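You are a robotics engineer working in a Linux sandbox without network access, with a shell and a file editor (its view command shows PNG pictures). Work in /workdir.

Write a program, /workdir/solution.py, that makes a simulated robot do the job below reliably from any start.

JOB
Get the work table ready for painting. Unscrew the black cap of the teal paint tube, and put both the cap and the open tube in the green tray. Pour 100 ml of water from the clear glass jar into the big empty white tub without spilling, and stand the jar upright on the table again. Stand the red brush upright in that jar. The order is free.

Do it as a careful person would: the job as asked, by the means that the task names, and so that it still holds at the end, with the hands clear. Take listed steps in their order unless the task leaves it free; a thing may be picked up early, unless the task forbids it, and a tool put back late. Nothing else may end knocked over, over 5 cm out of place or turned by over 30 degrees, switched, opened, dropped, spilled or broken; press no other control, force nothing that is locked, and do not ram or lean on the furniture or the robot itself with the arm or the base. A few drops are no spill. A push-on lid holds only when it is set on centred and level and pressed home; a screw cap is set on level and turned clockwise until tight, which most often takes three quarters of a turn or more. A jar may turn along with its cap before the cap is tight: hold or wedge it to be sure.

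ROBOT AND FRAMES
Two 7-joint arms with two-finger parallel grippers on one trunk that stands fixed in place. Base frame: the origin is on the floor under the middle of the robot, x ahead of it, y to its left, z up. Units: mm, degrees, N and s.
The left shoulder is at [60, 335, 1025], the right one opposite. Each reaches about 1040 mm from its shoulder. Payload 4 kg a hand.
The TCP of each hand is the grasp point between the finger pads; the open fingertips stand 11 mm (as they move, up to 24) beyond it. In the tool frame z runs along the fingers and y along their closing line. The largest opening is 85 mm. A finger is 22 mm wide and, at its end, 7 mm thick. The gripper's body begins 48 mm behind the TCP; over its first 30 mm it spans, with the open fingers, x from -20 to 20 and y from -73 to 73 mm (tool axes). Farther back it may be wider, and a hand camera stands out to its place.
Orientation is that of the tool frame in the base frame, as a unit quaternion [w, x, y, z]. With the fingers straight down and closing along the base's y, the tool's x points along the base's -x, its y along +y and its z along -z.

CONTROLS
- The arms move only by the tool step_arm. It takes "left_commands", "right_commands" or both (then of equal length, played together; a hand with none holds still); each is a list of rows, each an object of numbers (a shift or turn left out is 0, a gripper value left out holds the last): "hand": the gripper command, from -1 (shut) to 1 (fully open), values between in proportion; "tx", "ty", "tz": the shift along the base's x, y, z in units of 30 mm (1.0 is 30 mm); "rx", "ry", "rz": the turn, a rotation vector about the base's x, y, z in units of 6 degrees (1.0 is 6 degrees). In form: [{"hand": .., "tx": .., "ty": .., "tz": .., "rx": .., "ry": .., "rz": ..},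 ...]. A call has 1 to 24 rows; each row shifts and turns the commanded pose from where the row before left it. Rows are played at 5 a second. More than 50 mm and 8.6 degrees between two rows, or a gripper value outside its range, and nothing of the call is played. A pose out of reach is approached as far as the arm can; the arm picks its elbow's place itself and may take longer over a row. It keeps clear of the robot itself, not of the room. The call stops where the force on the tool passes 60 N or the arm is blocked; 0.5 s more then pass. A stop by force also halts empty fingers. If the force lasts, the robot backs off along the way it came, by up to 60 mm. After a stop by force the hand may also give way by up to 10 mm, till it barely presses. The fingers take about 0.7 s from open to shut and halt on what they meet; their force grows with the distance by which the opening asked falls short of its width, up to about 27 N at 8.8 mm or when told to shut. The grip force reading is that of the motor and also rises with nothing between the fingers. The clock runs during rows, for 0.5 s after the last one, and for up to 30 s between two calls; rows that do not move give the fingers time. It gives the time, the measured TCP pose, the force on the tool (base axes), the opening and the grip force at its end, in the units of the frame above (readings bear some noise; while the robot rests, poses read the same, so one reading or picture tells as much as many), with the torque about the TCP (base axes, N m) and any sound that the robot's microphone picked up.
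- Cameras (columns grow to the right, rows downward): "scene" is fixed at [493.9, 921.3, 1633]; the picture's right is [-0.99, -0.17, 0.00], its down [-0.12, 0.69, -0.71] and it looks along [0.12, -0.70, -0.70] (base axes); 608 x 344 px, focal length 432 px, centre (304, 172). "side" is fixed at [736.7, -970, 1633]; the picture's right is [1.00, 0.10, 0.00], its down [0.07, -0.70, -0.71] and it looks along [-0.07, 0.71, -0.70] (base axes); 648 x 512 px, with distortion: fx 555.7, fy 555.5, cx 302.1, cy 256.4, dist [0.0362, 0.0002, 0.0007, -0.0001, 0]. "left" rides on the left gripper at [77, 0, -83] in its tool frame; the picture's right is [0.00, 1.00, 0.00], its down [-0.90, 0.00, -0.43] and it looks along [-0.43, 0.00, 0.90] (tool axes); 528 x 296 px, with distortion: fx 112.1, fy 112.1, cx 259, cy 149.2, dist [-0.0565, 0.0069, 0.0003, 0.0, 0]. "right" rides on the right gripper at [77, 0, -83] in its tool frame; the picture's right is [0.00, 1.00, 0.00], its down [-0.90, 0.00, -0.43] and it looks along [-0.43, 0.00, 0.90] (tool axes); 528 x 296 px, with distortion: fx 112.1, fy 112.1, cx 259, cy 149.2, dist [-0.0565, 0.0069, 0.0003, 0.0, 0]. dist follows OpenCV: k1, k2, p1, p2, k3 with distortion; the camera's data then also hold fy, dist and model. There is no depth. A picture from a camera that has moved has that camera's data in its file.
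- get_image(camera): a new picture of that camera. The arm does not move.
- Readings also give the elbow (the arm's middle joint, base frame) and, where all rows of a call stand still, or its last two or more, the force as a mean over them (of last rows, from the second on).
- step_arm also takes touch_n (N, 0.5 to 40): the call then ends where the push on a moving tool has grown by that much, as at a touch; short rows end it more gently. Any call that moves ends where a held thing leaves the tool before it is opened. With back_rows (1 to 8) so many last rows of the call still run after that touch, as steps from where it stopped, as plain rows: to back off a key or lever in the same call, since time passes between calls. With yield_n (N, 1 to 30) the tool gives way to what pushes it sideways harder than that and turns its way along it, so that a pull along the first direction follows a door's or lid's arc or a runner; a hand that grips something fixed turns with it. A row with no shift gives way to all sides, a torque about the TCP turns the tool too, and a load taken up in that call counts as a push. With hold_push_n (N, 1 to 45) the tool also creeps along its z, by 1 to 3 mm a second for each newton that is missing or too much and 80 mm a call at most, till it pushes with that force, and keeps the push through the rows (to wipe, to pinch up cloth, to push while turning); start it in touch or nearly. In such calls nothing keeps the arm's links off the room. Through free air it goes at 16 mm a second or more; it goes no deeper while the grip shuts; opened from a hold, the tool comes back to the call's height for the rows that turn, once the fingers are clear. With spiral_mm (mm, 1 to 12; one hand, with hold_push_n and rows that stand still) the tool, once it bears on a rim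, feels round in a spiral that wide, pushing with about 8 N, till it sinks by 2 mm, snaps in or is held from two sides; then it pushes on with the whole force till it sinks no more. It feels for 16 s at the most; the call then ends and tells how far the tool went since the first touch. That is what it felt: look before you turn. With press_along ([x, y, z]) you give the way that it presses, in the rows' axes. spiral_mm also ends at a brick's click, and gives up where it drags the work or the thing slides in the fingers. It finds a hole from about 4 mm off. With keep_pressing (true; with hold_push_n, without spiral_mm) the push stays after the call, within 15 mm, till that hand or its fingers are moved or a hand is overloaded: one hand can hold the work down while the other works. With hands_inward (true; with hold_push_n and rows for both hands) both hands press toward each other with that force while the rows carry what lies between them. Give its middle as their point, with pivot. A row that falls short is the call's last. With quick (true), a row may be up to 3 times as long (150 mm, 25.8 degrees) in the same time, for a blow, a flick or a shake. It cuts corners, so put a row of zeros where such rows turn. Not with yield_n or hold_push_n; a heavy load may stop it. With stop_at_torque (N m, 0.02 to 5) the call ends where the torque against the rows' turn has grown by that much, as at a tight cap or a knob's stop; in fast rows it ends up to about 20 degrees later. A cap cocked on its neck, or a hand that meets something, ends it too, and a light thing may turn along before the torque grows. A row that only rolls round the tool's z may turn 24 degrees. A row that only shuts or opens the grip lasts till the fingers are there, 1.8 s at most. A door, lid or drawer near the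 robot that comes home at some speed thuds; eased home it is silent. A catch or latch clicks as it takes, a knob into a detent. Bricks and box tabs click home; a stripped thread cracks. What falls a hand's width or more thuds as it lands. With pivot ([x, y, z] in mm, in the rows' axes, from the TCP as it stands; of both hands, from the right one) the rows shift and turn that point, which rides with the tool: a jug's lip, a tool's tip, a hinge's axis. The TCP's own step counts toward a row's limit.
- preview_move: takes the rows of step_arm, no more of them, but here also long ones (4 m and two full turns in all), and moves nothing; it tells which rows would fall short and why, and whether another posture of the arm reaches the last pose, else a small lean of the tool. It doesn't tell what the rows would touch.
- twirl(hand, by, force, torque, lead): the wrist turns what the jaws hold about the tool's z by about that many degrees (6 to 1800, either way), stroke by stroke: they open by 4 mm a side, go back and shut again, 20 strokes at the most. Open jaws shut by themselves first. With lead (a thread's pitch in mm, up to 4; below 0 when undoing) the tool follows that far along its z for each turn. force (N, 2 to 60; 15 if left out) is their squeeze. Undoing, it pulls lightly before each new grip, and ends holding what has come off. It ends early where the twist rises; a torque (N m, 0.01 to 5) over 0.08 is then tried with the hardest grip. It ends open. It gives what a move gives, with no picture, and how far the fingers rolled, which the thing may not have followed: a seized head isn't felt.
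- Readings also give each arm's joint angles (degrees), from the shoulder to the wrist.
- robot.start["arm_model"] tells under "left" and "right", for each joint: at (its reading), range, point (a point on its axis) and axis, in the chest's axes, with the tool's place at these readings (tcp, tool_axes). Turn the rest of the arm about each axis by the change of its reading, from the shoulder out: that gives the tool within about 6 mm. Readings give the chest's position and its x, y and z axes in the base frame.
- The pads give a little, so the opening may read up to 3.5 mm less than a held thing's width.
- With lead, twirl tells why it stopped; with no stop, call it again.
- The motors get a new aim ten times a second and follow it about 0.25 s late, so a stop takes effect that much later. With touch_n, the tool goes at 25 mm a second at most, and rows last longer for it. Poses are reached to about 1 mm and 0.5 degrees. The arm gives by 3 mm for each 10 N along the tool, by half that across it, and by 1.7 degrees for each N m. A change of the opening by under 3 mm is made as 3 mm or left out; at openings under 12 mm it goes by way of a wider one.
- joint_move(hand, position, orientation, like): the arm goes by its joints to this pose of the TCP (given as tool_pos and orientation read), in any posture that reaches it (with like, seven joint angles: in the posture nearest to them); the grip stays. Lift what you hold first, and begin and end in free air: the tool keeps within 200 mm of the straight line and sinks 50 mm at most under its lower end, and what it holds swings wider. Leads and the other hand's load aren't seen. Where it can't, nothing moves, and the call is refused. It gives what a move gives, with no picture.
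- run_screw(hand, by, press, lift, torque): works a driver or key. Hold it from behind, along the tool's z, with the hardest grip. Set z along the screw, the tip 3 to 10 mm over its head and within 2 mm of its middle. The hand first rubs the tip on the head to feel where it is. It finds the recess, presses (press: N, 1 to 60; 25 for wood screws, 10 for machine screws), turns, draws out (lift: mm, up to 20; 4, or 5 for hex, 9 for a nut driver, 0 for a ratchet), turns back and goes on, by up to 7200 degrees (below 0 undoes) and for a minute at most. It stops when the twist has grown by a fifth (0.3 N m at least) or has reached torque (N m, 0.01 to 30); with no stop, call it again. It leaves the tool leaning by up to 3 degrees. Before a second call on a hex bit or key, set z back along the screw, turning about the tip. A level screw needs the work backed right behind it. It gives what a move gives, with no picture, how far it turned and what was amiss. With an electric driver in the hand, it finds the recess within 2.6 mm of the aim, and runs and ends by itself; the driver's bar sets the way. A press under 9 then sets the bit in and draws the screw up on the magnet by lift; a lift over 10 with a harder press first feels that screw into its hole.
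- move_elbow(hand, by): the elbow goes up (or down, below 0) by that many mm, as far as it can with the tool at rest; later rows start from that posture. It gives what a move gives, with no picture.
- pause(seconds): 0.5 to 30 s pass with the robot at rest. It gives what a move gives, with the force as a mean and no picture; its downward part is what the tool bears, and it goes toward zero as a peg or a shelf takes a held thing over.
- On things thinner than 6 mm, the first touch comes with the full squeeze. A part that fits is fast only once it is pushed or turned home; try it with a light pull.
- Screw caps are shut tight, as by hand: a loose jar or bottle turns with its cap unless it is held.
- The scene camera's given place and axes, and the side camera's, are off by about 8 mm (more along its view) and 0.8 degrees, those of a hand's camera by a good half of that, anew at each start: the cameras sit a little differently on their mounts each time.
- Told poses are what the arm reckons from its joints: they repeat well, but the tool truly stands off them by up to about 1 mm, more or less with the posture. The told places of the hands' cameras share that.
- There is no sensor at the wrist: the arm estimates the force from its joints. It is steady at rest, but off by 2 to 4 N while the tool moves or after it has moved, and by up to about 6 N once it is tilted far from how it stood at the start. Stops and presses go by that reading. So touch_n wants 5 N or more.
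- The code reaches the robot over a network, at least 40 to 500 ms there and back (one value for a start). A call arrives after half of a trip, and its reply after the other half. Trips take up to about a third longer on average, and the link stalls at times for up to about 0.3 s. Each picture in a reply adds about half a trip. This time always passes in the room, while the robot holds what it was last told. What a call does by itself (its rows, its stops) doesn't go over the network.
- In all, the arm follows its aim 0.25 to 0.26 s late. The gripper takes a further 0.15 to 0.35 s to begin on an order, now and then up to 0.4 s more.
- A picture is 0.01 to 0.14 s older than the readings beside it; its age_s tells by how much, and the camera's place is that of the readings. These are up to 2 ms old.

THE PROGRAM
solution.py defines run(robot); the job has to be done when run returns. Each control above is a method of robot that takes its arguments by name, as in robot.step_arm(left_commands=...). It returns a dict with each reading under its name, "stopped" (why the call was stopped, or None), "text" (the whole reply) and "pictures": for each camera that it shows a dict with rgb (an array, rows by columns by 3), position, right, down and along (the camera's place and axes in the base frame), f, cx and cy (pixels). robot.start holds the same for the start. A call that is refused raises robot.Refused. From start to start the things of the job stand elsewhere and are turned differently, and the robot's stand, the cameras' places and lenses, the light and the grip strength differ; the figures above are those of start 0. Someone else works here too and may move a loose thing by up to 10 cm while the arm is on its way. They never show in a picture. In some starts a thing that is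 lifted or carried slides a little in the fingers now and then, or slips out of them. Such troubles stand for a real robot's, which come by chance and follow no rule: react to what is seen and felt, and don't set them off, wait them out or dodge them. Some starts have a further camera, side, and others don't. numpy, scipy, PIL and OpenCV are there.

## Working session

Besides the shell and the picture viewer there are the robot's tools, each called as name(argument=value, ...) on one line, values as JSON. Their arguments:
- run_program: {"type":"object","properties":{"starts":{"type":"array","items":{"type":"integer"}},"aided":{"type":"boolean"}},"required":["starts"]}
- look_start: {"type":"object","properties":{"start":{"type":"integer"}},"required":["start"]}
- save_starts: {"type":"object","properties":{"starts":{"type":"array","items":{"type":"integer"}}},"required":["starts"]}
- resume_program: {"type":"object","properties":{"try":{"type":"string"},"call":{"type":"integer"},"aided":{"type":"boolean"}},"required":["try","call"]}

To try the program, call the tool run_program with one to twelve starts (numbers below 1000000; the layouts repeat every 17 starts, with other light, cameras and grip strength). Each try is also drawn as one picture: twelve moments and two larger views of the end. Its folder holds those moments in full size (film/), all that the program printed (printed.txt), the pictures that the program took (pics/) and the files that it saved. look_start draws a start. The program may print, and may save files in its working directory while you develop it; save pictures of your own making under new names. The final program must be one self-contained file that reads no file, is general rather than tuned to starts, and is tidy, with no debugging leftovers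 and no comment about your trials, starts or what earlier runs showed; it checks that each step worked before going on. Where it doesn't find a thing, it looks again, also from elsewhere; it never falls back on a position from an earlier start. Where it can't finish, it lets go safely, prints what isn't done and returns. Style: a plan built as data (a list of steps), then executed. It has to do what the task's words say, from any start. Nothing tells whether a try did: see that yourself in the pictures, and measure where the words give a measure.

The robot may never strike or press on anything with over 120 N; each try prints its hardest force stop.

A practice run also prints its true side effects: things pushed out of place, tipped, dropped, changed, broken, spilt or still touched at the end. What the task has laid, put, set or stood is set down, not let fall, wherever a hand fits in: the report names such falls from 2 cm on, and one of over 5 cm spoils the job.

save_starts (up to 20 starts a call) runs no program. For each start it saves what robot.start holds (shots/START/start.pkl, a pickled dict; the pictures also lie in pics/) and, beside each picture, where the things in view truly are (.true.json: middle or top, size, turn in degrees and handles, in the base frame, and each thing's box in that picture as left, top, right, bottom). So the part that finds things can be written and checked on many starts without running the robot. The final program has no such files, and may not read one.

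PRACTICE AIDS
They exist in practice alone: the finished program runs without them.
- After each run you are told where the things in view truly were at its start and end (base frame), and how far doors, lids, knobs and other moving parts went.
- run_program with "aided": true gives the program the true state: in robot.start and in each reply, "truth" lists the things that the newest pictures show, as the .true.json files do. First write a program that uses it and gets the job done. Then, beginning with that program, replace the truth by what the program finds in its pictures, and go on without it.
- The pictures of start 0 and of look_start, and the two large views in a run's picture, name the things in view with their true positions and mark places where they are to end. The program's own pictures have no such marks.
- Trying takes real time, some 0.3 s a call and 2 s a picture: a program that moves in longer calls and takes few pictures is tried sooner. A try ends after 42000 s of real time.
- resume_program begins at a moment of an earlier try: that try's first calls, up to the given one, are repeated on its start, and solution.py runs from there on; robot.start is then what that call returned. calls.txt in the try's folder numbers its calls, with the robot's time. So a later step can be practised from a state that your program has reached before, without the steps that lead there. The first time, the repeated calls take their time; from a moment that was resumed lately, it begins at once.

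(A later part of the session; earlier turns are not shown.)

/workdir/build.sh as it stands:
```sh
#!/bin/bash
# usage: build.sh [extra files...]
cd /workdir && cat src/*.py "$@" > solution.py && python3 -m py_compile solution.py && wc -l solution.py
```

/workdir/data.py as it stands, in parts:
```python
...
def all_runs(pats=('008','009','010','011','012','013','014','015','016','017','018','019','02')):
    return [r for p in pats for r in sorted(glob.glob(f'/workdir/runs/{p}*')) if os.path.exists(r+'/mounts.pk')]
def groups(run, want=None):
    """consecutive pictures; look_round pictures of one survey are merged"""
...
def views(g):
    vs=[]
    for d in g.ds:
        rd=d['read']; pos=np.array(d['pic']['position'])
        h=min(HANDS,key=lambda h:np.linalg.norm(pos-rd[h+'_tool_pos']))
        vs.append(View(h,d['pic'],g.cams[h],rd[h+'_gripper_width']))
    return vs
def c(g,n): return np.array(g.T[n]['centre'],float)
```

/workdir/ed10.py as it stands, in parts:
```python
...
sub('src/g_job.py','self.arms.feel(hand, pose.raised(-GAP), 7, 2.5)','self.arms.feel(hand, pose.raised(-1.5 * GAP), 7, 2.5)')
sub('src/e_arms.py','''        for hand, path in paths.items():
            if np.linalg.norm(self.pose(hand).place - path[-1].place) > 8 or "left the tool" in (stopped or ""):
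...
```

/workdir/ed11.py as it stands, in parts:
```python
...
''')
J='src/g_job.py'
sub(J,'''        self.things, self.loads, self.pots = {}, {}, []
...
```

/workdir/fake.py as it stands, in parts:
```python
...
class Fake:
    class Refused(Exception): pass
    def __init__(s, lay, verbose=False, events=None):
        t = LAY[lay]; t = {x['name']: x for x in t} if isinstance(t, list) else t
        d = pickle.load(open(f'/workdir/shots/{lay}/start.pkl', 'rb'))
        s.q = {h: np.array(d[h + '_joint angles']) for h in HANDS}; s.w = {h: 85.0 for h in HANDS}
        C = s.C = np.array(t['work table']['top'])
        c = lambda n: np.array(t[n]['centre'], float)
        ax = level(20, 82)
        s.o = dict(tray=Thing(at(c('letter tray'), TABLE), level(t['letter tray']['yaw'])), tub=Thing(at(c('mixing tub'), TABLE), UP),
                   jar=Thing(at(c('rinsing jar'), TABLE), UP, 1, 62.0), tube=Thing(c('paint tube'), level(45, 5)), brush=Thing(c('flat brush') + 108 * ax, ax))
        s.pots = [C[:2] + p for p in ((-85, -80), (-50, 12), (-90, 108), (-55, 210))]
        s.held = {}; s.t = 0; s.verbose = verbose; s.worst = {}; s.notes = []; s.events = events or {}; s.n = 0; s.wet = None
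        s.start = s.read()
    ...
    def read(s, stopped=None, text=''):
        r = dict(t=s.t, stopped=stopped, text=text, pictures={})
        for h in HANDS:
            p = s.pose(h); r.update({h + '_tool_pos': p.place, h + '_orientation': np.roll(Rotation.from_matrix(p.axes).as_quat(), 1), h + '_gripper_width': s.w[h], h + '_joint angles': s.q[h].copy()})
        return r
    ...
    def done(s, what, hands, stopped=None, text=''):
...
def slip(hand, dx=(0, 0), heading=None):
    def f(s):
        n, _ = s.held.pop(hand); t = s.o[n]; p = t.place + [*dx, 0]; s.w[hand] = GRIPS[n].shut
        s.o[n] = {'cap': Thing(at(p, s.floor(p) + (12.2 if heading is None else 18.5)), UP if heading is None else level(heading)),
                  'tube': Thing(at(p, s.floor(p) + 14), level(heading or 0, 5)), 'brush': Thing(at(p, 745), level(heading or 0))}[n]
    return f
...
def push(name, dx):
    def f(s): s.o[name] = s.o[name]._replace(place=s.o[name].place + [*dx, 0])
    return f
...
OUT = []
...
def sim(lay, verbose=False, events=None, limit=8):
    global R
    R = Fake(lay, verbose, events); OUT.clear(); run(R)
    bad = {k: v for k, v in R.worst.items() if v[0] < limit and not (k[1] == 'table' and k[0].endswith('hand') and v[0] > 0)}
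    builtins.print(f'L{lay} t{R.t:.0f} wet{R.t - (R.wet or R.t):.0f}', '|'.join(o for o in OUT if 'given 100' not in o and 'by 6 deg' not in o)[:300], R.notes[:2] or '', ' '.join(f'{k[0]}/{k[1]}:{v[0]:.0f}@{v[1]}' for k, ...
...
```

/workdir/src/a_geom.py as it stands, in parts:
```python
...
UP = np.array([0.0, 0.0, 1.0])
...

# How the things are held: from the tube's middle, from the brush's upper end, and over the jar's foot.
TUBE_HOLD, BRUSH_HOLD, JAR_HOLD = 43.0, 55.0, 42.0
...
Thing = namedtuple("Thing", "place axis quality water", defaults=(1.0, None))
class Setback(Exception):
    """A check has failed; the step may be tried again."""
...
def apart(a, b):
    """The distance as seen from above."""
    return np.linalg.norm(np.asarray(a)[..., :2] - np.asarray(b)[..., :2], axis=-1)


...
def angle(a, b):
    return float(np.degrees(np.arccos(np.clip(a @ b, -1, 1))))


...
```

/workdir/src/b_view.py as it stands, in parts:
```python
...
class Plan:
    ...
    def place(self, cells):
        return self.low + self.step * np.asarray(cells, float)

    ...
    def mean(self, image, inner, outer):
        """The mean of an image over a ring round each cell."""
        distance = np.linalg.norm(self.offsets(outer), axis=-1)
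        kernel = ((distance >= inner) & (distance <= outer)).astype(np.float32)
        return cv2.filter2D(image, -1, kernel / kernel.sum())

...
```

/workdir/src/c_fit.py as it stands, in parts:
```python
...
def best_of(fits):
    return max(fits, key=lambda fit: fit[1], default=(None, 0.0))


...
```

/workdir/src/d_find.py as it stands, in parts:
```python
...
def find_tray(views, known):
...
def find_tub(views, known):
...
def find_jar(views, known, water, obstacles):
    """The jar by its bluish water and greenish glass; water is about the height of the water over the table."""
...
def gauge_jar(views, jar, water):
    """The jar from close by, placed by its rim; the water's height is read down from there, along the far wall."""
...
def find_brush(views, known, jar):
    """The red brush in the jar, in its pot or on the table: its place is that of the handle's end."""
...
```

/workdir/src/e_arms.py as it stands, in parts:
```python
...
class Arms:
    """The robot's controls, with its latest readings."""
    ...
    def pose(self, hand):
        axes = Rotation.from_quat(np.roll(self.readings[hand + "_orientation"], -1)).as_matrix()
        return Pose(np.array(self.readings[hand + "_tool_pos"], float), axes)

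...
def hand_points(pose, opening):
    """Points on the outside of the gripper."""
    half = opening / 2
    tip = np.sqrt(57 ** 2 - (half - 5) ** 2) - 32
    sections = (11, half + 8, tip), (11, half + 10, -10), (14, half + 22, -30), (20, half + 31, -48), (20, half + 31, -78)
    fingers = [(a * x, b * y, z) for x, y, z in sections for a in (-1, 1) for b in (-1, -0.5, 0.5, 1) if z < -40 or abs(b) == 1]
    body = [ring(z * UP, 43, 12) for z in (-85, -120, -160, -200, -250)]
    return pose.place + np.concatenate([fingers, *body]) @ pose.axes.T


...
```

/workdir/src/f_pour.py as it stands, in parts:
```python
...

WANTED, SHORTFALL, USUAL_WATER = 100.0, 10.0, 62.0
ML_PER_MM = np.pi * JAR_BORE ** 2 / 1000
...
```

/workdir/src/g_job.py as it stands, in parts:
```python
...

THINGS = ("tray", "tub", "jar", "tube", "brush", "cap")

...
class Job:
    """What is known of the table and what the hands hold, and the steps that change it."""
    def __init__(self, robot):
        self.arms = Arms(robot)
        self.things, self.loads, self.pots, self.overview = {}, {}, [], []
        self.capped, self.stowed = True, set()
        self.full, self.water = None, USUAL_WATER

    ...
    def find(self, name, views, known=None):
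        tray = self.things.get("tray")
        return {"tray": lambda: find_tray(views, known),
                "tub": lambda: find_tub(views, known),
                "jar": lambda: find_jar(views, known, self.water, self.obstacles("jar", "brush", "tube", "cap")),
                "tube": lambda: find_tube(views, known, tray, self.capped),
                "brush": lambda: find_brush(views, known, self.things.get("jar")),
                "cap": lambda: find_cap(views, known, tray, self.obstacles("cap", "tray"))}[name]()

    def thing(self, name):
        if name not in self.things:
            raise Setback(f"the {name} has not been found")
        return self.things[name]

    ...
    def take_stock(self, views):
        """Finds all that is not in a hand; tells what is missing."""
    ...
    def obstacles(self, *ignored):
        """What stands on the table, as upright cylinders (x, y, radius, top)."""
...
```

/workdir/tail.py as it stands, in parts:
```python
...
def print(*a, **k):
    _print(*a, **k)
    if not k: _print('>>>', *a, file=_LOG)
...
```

```bash
cd /workdir && python3 - <<'EOF'
def sub(f,a,b):
    s=open(f).read(); assert s.count(a)==1,(f,a,s.count(a)); open(f,'w').write(s.replace(a,b))
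sub('src/e_arms.py','''    return pose.place + np.concatenate([fingers, *body]) @ pose.axes.T
''','''    camera = list(product((62, 92), (-22, 22), (-68, -98)))
    return pose.place + np.concatenate([fingers, *body, camera]) @ pose.axes.T
''')
sub('src/e_arms.py','"""Points on the outside of the gripper."""','"""Points on the outside of the gripper and its camera."""')
EOF
(python3 e41.py 1 60 > /tmp/a.txt &  python3 fake.py > /tmp/b.txt; wait); cat /tmp/a.txt | cut -c1-260; sed -E 's/l-hand.tray:[0-9]@open_fingers<put_in_tray//; s/The brush leans in the jar by 5 degrees..The job is done./OK/; s/l.jump:[0-9]@lower_brush<stand_brush//' /tmp/b.txt | tr '\n' ' '
```

```text
[850 -50] jar [-295  -54] tub [-297  397] tray [-185 -382] 173 arms/:8@unscrew_cap
[850   0] jar [-292   64] tub [-252  312] tray [ -57 -451] -41 l-hand/tray:5@set_down<put_in_tray
[800 -50] jar [-245   58] tub [-287  446] tray [ -53 -424] -120 l-hand/tray:5@set_down<put_in_tray
[850 -50] jar [-278   -1] tub [-306  312] tray [ -22 -364] 27 l-hand/tray:5@set_down<put_in_tray
[850   0] jar [-350   73] tub [-298  242] tray [ -35 -360] -20 ['left out of reach 6 in lower_brush<stand_brush q[  29.   20.   35.  145. -124.   60.  152.]'] l/limit:5@lower_brush<stand_brush
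[850   0] jar [-315 -103] tub [-274  362] tray [ -20 -363] -37 r-hand/jar:5@grasp<pick_up
done 60
L0 t176 wet49 OK   L1 t173 wet48 OK   L2 t173 wet47 OK   L3 t176 wet48 OK    L4 t173 wet47 OK   L5 t175 wet48 OK   L6 t172 wet48 OK   L7 t176 wet48 OK   L8 t174 wet48 OK   L9 t175 wet48 OK    L10 t173 wet47 OK   L11 t174 wet48 OK    L12 t174 wet47 OK   L13 t177 wet49 OK   L14 t174 wet47 OK   L15 t176 wet48 OK    L16 t175 wet48 OK   
```

```bash
cd /workdir && ./build.sh && cat > e42.py <<'EOF'
from data import *
from multiprocessing import Pool
def one(r):
    out=[]; gs=groups(r); k=0
    for g in gs:
        if 'jar' not in g.T: continue
        j=c(g,'jar')
        if g.first:
            vs=views(g)
            for w in (40,50,75,85):
                t=find_jar(vs,None,float(w),np.zeros((0,4))); out.append(('survey',w,g.tag,None if t is None else (apart(t.place,j),t.quality,t.water)))
        elif g.who=='close_in' and abs(angle(g.pose['right'].axes[:,2],-UP)-70)<3 and apart(g.pose['right'].place,j)<110:
            vs=views(g)
            for w in (40,50,75,85):
                t=find_jar(vs,g.things['jar'],float(w),np.zeros((0,4))); out.append(('close',w,g.tag,None if t is None else (apart(t.place,j),t.quality,t.water)))
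        elif g.who=='gauge':
            k+=1
            if k%2==0: vs=[last]+views(g)
            else: last=views(g)[0]; continue
            for w in (40,50,62,75,85):
                t=gauge_jar(vs,g.things['jar'],float(w)); out.append(('gauge%d'%(k//2),w,g.tag,None if t is None else (apart(t.place,j),t.quality,t.water)))
    return out
R=sum(Pool(2).map(one,all_runs(sys.argv[1].split(','))),[])
for key in sorted({r[:2] for r in R}):
    A=[r for r in R if r[:2]==key]; B=np.array([r[3] for r in A if r[3]])
    print(key,len(A),'none',sum(r[3] is None for r in A),'bad',(B[:,0]>10).sum(),'maxerr %.0f'%B[:,0].max(),'qmin %.2f'%B[:,1].min(),'water %.1f..%.1f'%(B[:,2].min(),B[:,2].max()))
EOF
python3 e42.py 016
```

```text
1596 solution.py
('close', 40) 24 none 0 bad 0 maxerr 7 qmin 0.39 water 40.0..61.3
('close', 50) 24 none 0 bad 0 maxerr 4 qmin 0.43 water 50.0..62.3
('close', 75) 24 none 0 bad 0 maxerr 4 qmin 0.48 water 58.9..67.4
('close', 85) 24 none 0 bad 0 maxerr 5 qmin 0.34 water 61.7..85.8
('gauge1', 40) 12 none 0 bad 0 maxerr 2 qmin 0.22 water 61.5..63.6
('gauge1', 50) 12 none 0 bad 0 maxerr 2 qmin 0.22 water 61.5..63.6
('gauge1', 62) 12 none 0 bad 0 maxerr 2 qmin 0.22 water 61.6..63.6
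('gauge1', 75) 12 none 0 bad 0 maxerr 2 qmin 0.22 water 61.6..63.6
('gauge1', 85) 12 none 0 bad 0 maxerr 2 qmin 0.22 water 61.6..63.6
('gauge2', 40) 12 none 0 bad 0 maxerr 2 qmin 0.26 water 61.1..63.4
('gauge2', 50) 12 none 0 bad 0 maxerr 2 qmin 0.26 water 61.1..63.4
('gauge2', 62) 12 none 0 bad 0 maxerr 2 qmin 0.26 water 61.2..63.4
('gauge2', 75) 12 none 0 bad 0 maxerr 2 qmin 0.26 water 61.2..64.5
('gauge2', 85) 12 none 0 bad 0 maxerr 2 qmin 0.26 water 61.2..64.5
('survey', 40) 12 none 1 bad 2 maxerr 404 qmin 0.33 water 16.7..40.0
('survey', 50) 12 none 0 bad 0 maxerr 3 qmin 0.43 water 50.0..67.7
('survey', 75) 12 none 0 bad 1 maxerr 259 qmin 0.44 water 61.1..96.8
('survey', 85) 12 none 0 bad 8 maxerr 404 qmin 0.45 water 64.2..100.7
```

```bash
cd /workdir && cat > e43.py <<'EOF'
from data import *
from multiprocessing import Pool
def one(r):
    g=groups(r)[0]
    j=c(g,'jar') if 'jar' in g.T else None
    vs=views(g)[:8]
    t=find_jar(vs,None,62.0,np.zeros((0,4))); j=t.place if j is None else j
    tray=find_tray(vs,None); tub=find_tub(vs,None)
    job=Job.__new__(Job); job.things=dict(tray=tray,tub=tub); job.loads={}; job.pots=[]
    ob=job.obstacles(); t=find_jar(vs,None,62.0,ob)
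    out=[t.quality if apart(t.place,j)<10 else -t.quality]; where=[]
    for w in (38,50,62,74,86):
        f=find_jar(vs,None,float(w),np.vstack([ob,[*j[:2],60,840]]))
        out.append(0 if f is None or apart(f.place,j)<30 else f.quality); where.append(None if f is None else (*(f.place[:2]-tub.place[:2]*0).astype(int).tolist(),int(f.water)))
    return g.tag,out,where
R=Pool(2).map(one,all_runs(sys.argv[1].split(',')))
A=np.array([r[1] for r in R]); np.set_printoptions(precision=2)
print(len(A),'true',np.sort(A[:,0])[:8],'false max',A[:,1:].max(0),'median',np.median(A[:,1:],0),'margin',np.sort(A[:,0]-A[:,1:].max(1))[:8])
for k in np.argsort(A[:,0]-A[:,1:].max(1))[:5]: print(R[k][0],A[k],R[k][2])
EOF
time python3 e43.py 012,013,014,015,016
```

```text
60 true [0.45 0.47 0.48 0.48 0.49 0.49 0.49 0.49] false max [0.39 0.37 0.41 0.51 0.52] median [0.   0.   0.32 0.38 0.48] margin [-0.05 -0.02 -0.01 -0.01  0.    0.    0.01  0.01]
012/70:4 [0.45 0.33 0.33 0.   0.49 0.48] [(863, 307, 37), (871, 312, 27), None, (848, 58, 96), (850, 57, 95)]
016/119:4 [0.47 0.   0.   0.41 0.48 0.49] [None, None, (906, 56, 85), (897, 58, 96), (896, 58, 97)]
015/104:4 [0.49 0.34 0.32 0.32 0.33 0.5 ] [(871, 316, 20), (867, 313, 28), (844, 59, 85), (851, 60, 74), (845, 59, 95)]
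016/125:4 [0.49 0.   0.   0.38 0.4  0.5 ] [None, None, (845, 111, 77), (847, 112, 75), (848, 111, 99)]
015/107:4 [0.49 0.   0.   0.41 0.39 0.48] [None, None, (849, 59, 85), (849, 60, 74), (844, 61, 97)]
real	4m34.203s
user	8m12.333s
sys	0m12.619s
```

```bash
cd /workdir && python3 - <<'EOF'
s=open('e43.py').read()
s=s.replace("job.things=dict(tray=tray,tub=tub)","job.things=dict(tray=tray,tub=tub,brush=find_brush(vs,None,None))").replace("(38,50,62,74,86)","(42,62,82)").replace("t=find_jar(vs,None,62.0,np.zeros((0,4))); j=t.place if j is None else j","j=find_jar(vs,None,62.0,np.zeros((0,4))).place if j is None else j")
s=s.replace("    return g.tag,out,where","    alt=[find_jar(vs,None,float(w),ob) for w in (52,72)]\n    return g.tag,out,where,[0 if a is None or apart(a.place,j)>10 else a.quality for a in alt]")
s+="print('off by 10:',np.sort(np.array([r[3] for r in R]),0)[:5].T)\n"
open('e43.py','w').write(s)
EOF
time python3 e43.py 012,013,014,015,016
```

```text
60 true [0.45 0.47 0.48 0.48 0.49 0.49 0.49 0.49] false max [0.38 0.   0.  ] median [0. 0. 0.] margin [0.11 0.13 0.14 0.14 0.15 0.15 0.16 0.16]
012/70:4 [0.45 0.33 0.   0.  ] [(871, 312, 26), None, None]
015/111:4 [0.49 0.36 0.   0.  ] [(874, 265, 21), None, None]
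014/87:4 [0.5  0.36 0.   0.  ] [(867, 312, 28), None, None]
014/85:4 [0.52 0.38 0.   0.  ] [(923, 312, 18), None, None]
016/119:4 [0.47 0.32 0.   0.  ] [(923, 313, 18), None, None]
off by 10: [[0.4  0.43 0.43 0.43 0.43]
 [0.41 0.43 0.43 0.43 0.44]]
real	4m27.572s
user	8m5.428s
sys	0m15.581s
```

```bash
cd /workdir && python3 - <<'EOF'
def sub(f,a,b):
    s=open(f).read(); assert s.count(a)==1,(f,a,s.count(a)); open(f,'w').write(s.replace(a,b))
J='src/g_job.py'
sub(J,'THINGS = ("tray", "tub", "jar", "tube", "brush", "cap")','THINGS = ("tray", "tub", "brush", "jar", "tube", "cap")')
sub(J,'''                "jar": lambda: find_jar(views, known, self.water, self.obstacles("jar", "brush", "tube", "cap")),
''','''                "jar": lambda: self.seek_jar(views, known),
''')
sub(J,'''    def thing(self, name):
''','''    def seek_jar(self, views, known):
        """Till the water has been gauged it may stand at any height, and the brush marks its pot, not the jar."""
        others = self.obstacles("jar", "tube", "cap", *(["brush"] if self.full else []))
        jars = [find_jar(views, known, water, others) for water in ([self.water] if self.full else WATER_HEIGHTS)]
        return best_of((jar, jar.quality) for jar in jars if jar)[0]

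    def thing(self, name):
''')
sub(J,'self.full, self.water = None, USUAL_WATER','self.full, self.water = None, np.median(WATER_HEIGHTS)')
sub('src/f_pour.py','WANTED, SHORTFALL, USUAL_WATER = 100.0, 10.0, 62.0','WANTED, SHORTFALL = 100.0, 10.0')
sub('src/a_geom.py','''# How the things are held''','''# The heights over the table near which the water in the jar is looked for.
WATER_HEIGHTS = 45.0, 62.0, 79.0

# How the things are held''')
EOF
./build.sh; grep -n "USUAL_WATER" *.py src/*.py | grep -v "^ed\|^solution" | cut -c1-80 | head -5; cat > e44.py <<'EOF'
from data import *
from multiprocessing import Pool
def one(r):
    out=[]
    for g in groups(r):
        if 'jar' not in g.T: continue
        j=c(g,'jar'); job=Job.__new__(Job); job.things=dict(g.things); job.loads={}; job.pots=[]; job.full=None; job.water=62.; job.capped=True
        if g.first and '016' in r:
            job.things={}; miss=job.take_stock(views(g)); t=job.things['jar']; out.append(('survey',apart(t.place,j),t.quality,t.water))
        elif g.who=='close_in' and abs(angle(g.pose['right'].axes[:,2],-UP)-70)<3 and apart(g.pose['right'].place,j)<110:
            t=job.seek_jar(views(g),g.things['jar']); out.append(('close',apart(t.place,j),t.quality,t.water))
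    return out
R=sum(Pool(2).map(one,all_runs(sys.argv[1].split(','))),[]); np.set_printoptions(precision=2)
for k in ('survey','close'):
    B=np.array([r[1:] for r in R if r[0]==k]); print(k,len(B),B.mean(0),B.min(0),B.max(0))
EOF
python3 e44.py 013,014,016; python3 fake.py 0 3 | cut -c1-150
```

```text
1605 solution.py
survey 12 [ 1.75  0.53 62.  ] [ 0.51  0.47 62.  ] [ 3.73  0.56 62.  ]
close 94 [ 1.9   0.61 61.88] [ 0.35  0.49 59.95] [ 3.74  0.73 65.14]
L0 t176 wet49 The brush leans in the jar by 5 degrees.|The job is done.  l-hand/tray:6@open_fingers<put_in_tray
L3 t176 wet48 The brush leans in the jar by 5 degrees.|The job is done.  l-hand/tray:6@open_fingers<put_in_tray l/jump:8@lower_brush<stand_brush
```

```bash
cd /workdir && for w in 42.0 82.0; do sed "s/UP, 1, 62.0)/UP, 1, $w)/" fake.py > /tmp/fake_w$w.py; (PYTHONPATH=/workdir python3 /tmp/fake_w$w.py > /tmp/w$w.txt 2>&1 &) ; done; sleep 50; for w in 42.0 82.0; do echo == $w; sed -E 's/l-hand.tray:[0-9]@open_fingers<put_in_tray//; s/The brush leans in the jar by 5 degrees..The job is done./OK/; s/l.jump:[0-9]@lower_brush<stand_brush//; s/ t[0-9]+ wet[0-9]+//' /tmp/w$w.txt | cut -c1-160 | tr '\n' ' '; echo; done
```

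```text
== 42.0
Traceback (most recent call last):   File "/tmp/fake_w42.0.py", line 3, in <module>     exec(''.join(open(f).read() for f in sorted(glob.glob('/workdir/src/*.py'))))     ~~~~^^^^^^^^^^^^^^^^^^^^^^^^^^^^^^^^^^^^^^^^^^^^^^^^^^^^^^^^^^^^^^^^^^^^^^^^^   File "<string>", line 5, in <module> ModuleNotFoundError: No module named 'cv2' 
== 82.0
Traceback (most recent call last):   File "/tmp/fake_w82.0.py", line 3, in <module>     exec(''.join(open(f).read() for f in sorted(glob.glob('/workdir/src/*.py'))))     ~~~~^^^^^^^^^^^^^^^^^^^^^^^^^^^^^^^^^^^^^^^^^^^^^^^^^^^^^^^^^^^^^^^^^^^^^^^^^   File "<string>", line 5, in <module> ModuleNotFoundError: No module named 'cv2' 
```

```bash
cd /workdir && for w in 42 82; do sed "s/UP, 1, 62.0)/UP, 1, $w.0)/" fake.py > fake_w$w.py; python3 fake_w$w.py > /tmp/w$w.txt 2>&1 & done; wait; rm fake_w*.py; for w in 42 82; do echo == $w; sed -E 's/l-hand.tray:[0-9]@open_fingers<put_in_tray//; s/The brush leans in the jar by 5 degrees..The job is done./OK/; s/l.jump:[0-9]@lower_brush<stand_brush//; s/ t[0-9]+ wet[0-9]+//' /tmp/w$w.txt | cut -c1-160 | tr '\n' ' '; echo; done
```

```text
== 42
L0 OK   L1 OK   L2 OK   L3 OK    L4 OK   L5 OK   L6 OK   L7 OK   L8 OK   L9 OK    L10 OK   L11 OK    L12 OK   L13 OK   L14 OK   L15 OK    L16 OK   
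== 82
L0 OK   L1 OK   L2 OK   L3 OK    L4 OK   L5 OK   L6 OK   L7 OK   L8 OK   L9 OK    L10 OK   L11 OK    L12 OK   L13 OK   L14 OK   L15 OK    L16 OK   
```

```bash
cd /workdir && sed -n '/^def slip/,/^def sim/p' fake.py | cut -c1-250; grep -n "events" fake.py | cut -c1-220
```

```text
def slip(hand, dx=(0, 0), heading=None):
    def f(s):
        n, _ = s.held.pop(hand); t = s.o[n]; p = t.place + [*dx, 0]; s.w[hand] = GRIPS[n].shut
        s.o[n] = {'cap': Thing(at(p, s.floor(p) + (12.2 if heading is None else 18.5)), UP if heading is None else level(heading)),
                  'tube': Thing(at(p, s.floor(p) + 14), level(heading or 0, 5)), 'brush': Thing(at(p, 745), level(heading or 0))}[n]
    return f
def slide(hand, by):
    def g(s): n, h = s.held[hand]; s.held[hand] = (n, h._replace(place=h.place - by * h.axis)); s.load_points(hand)
    def f(s): s.events[('', 0)] = g
    return f
def slump(s): j = s.o['jar'].place; a = level(-60, 56); s.o['brush'] = Thing(j + 7 * UP - 28 * level(-60) + 216 * a, a)
def push(name, dx):
    def f(s): s.o[name] = s.o[name]._replace(place=s.o[name].place + [*dx, 0])
    return f
R = None
Arms.look = lambda self, hand: hand
calibrate = lambda views: ({}, 999)
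find_pots = lambda views: R.pots
def _find(self, name, views, known=None): return R.o.get(name)
Job.find = _find
find_held_tube = lambda *a: R.o['tube']
find_held_brush = lambda *a: R.o['brush']
gauge_jar = lambda views, jar, w: R.o['jar']
_close0 = Job.close_in
def _close(self, hand, name, *a, **k): R.target = {**R.target, hand: name}; return _close0(self, hand, name, *a, **k)
Job.close_in = _close
_tip0 = Job.tip
find_held_jar = lambda *a: R.o['jar']
def _tip(self, track):
    R.wet = R.wet or R.t; w = self.water; _tip0(self, track)
    n, h = R.held['right']; R.held['right'] = (n, h._replace(water=w - outflow(w, track) / ML_PER_MM)); R.load_points('right')
Job.tip = _tip
OUT = []
print = lambda *a: (OUT.append(' '.join(map(str, a))), builtins.print('   >>>', *a) if R.verbose else None)
def sim(lay, verbose=False, events=None, limit=8):
11:    def __init__(s, lay, verbose=False, events=None):
21:        s.held = {}; s.t = 0; s.verbose = verbose; s.worst = {}; s.notes = []; s.events = events or {}; s.n = 0; s.wet = None
91:        for key, fn in list(s.events.items()):
94:                else: s.events[(key[0], key[1] - 1)] = fn
95:                del s.events[key]
140:    def f(s): s.events[('', 0)] = g
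166:def sim(lay, verbose=False, events=None, limit=8):
168:    R = Fake(lay, verbose, events); OUT.clear(); run(R)
```

```bash
cd /workdir && cat > fuzz.py <<'EOF'
from fake import *
import fake, traceback, collections, re
seed=int(sys.argv[1]); real=builtins.print; tally=collections.Counter()
for k in range(int(sys.argv[2])):
    r=np.random.default_rng([seed,k]); p=r.choice([0.02,0.06,0.15]); mode=r.choice(['blind','slip','refuse','push'])
    fake.Job.find=lambda self,n,v,known=None: None if mode=='blind' and r.random()<p else fake.R.o.get(n)
    for fn,n in (('find_held_tube','tube'),('find_held_brush','brush'),('gauge_jar','jar'),('find_held_jar','jar')):
        setattr(fake,fn,lambda *a,n=n: None if mode=='blind' and r.random()<2*p else fake.R.o.get(n))
    ev={}
    def trouble(s):
        if mode=='slip' and s.held:
            h=r.choice(list(s.held)); n=s.held[h][0]
            if n=='jar': s.held.pop(h); s.w[h]=0; s.o['jar']=Thing(np.array([300,0,0.]),UP,1,0); fake.Job.find=lambda self,n,v,known=None: None if n=='jar' else fake.R.o.get(n)
            else: slip(h,r.uniform(-40,40,2),r.uniform(-180,180))(s)
        elif mode=='push':
            n=r.choice([n for n in ('tray','tub','jar','tube') if n not in [x[0] for x in s.held.values()]]); push(n,r.uniform(-35,35,2))(s)
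        elif mode=='refuse': s.events.pop(cur[0],None); raise s.Refused('no')
    cur=[None]; c0=fake.Arms.call; cnt=[0]; when=set(r.integers(3,110,1 if p<0.1 else 3))
    def call(self,control,**a):
        cnt[0]+=1
        if cnt[0] in when:
            try: trouble(fake.R)
            except Fake.Refused: raise Setback('refused')
        return c0(self,control,**a)
    fake.Arms.call=call; out=[]; builtins.print=lambda *a:out.append(' '.join(map(str,a))); lay=int(r.integers(17))
    try:
        fake.sim(lay,False,ev,-3); ok='The job is done.' in OUT; tally[mode,ok]+=1
        bad=[f'{a[0]}/{a[1]}:{v[0]:.0f}@{v[1]}' for a,v in fake.R.worst.items() if v[0]<-8 and a[1] not in('jump','J2')]
        if fake.R.held or (bad and mode in('blind','refuse')) or (not ok and mode in ('refuse','push')): real(k,mode,'L',lay,list(fake.R.held),re.sub(r"Setback in '([a-z ]{9})[^']*'",r'\1','|'.join(OUT))[:170],bad[:2])
    except Exception: real(k,mode,'CRASH',traceback.format_exc()[-420:])
    finally: builtins.print=real; fake.Arms.call=c0
real(sorted(tally.items()))
EOF
(python3 fuzz.py 1 70 > /tmp/a.txt 2>&1 &  python3 fuzz.py 2 70 > /tmp/b.txt 2>&1; wait); cat /tmp/a.txt /tmp/b.txt | sed 's/np.str_//g' | cut -c1-330
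```

```text
1 slip CRASH events); OUT.clear(); run(R)
                                                 ~~~^^^
  File "<string>", line 1603, in run
  File "<string>", line 1592, in carry_out
  File "<string>", line 1405, in pour
  File "/workdir/fake.py", line 162, in _tip
    n, h = R.held['right']; R.held['right'] = (n, h._replace(water=w - outflow(w, track) / ML_PER_MM)); R.load_points('right')
           ~~~~~~^^^^^^^^^
KeyError: 'right'

17 refuse L 11 [] pour the : refused.|stand the: refused.|stand the: refused.|The jar has given 100 ml.|The brush leans in the jar by 5 degrees.|The job is done. ['arms/:-39@stand_jar']
19 slip CRASH string>", line 1603, in run
  File "<string>", line 1592, in carry_out
  File "<string>", line 1247, in unscrew_cap
  File "/workdir/fuzz.py", line 24, in call
    return c0(self,control,**a)
  File "<string>", line 781, in call
  File "/workdir/fake.py", line 128, in twirl
    assert np.linalg.norm(t.place + 87.5 * t.axis - p.place) < 8
           ^^^^^^^^^^^^^^^^^^^^^^^^^^^^^^^^^^^^^^^^^^^^^^^^^^^^^
AssertionError

[((('blind'), False), 1), ((('blind'), True), 15), ((('push'), True), 14), ((('refuse'), True), 17), ((('slip'), False), 6), ((('slip'), True), 15)]
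0 slip CRASH string>", line 1603, in run
  File "<string>", line 1592, in carry_out
  File "<string>", line 1247, in unscrew_cap
  File "/workdir/fuzz.py", line 24, in call
    return c0(self,control,**a)
  File "<string>", line 781, in call
  File "/workdir/fake.py", line 128, in twirl
    assert np.linalg.norm(t.place + 87.5 * t.axis - p.place) < 8
           ^^^^^^^^^^^^^^^^^^^^^^^^^^^^^^^^^^^^^^^^^^^^^^^^^^^^^
AssertionError

4 refuse L 5 [] unscrew t: refused.|stand the: refused.|stand the: refused.|The brush leans in the jar by 5 degrees.|The job is done. ['arms/:-41@stand_jar']
63 refuse L 3 [] unscrew t: refused.|The jar has given 100 ml.|The brush leans in the jar by 5 degrees.|The job is done. ['l-arm/rack:-24@regroup']
[((('blind'), True), 19), ((('push'), True), 20), ((('refuse'), True), 17), ((('slip'), False), 1), ((('slip'), True), 12)]
```

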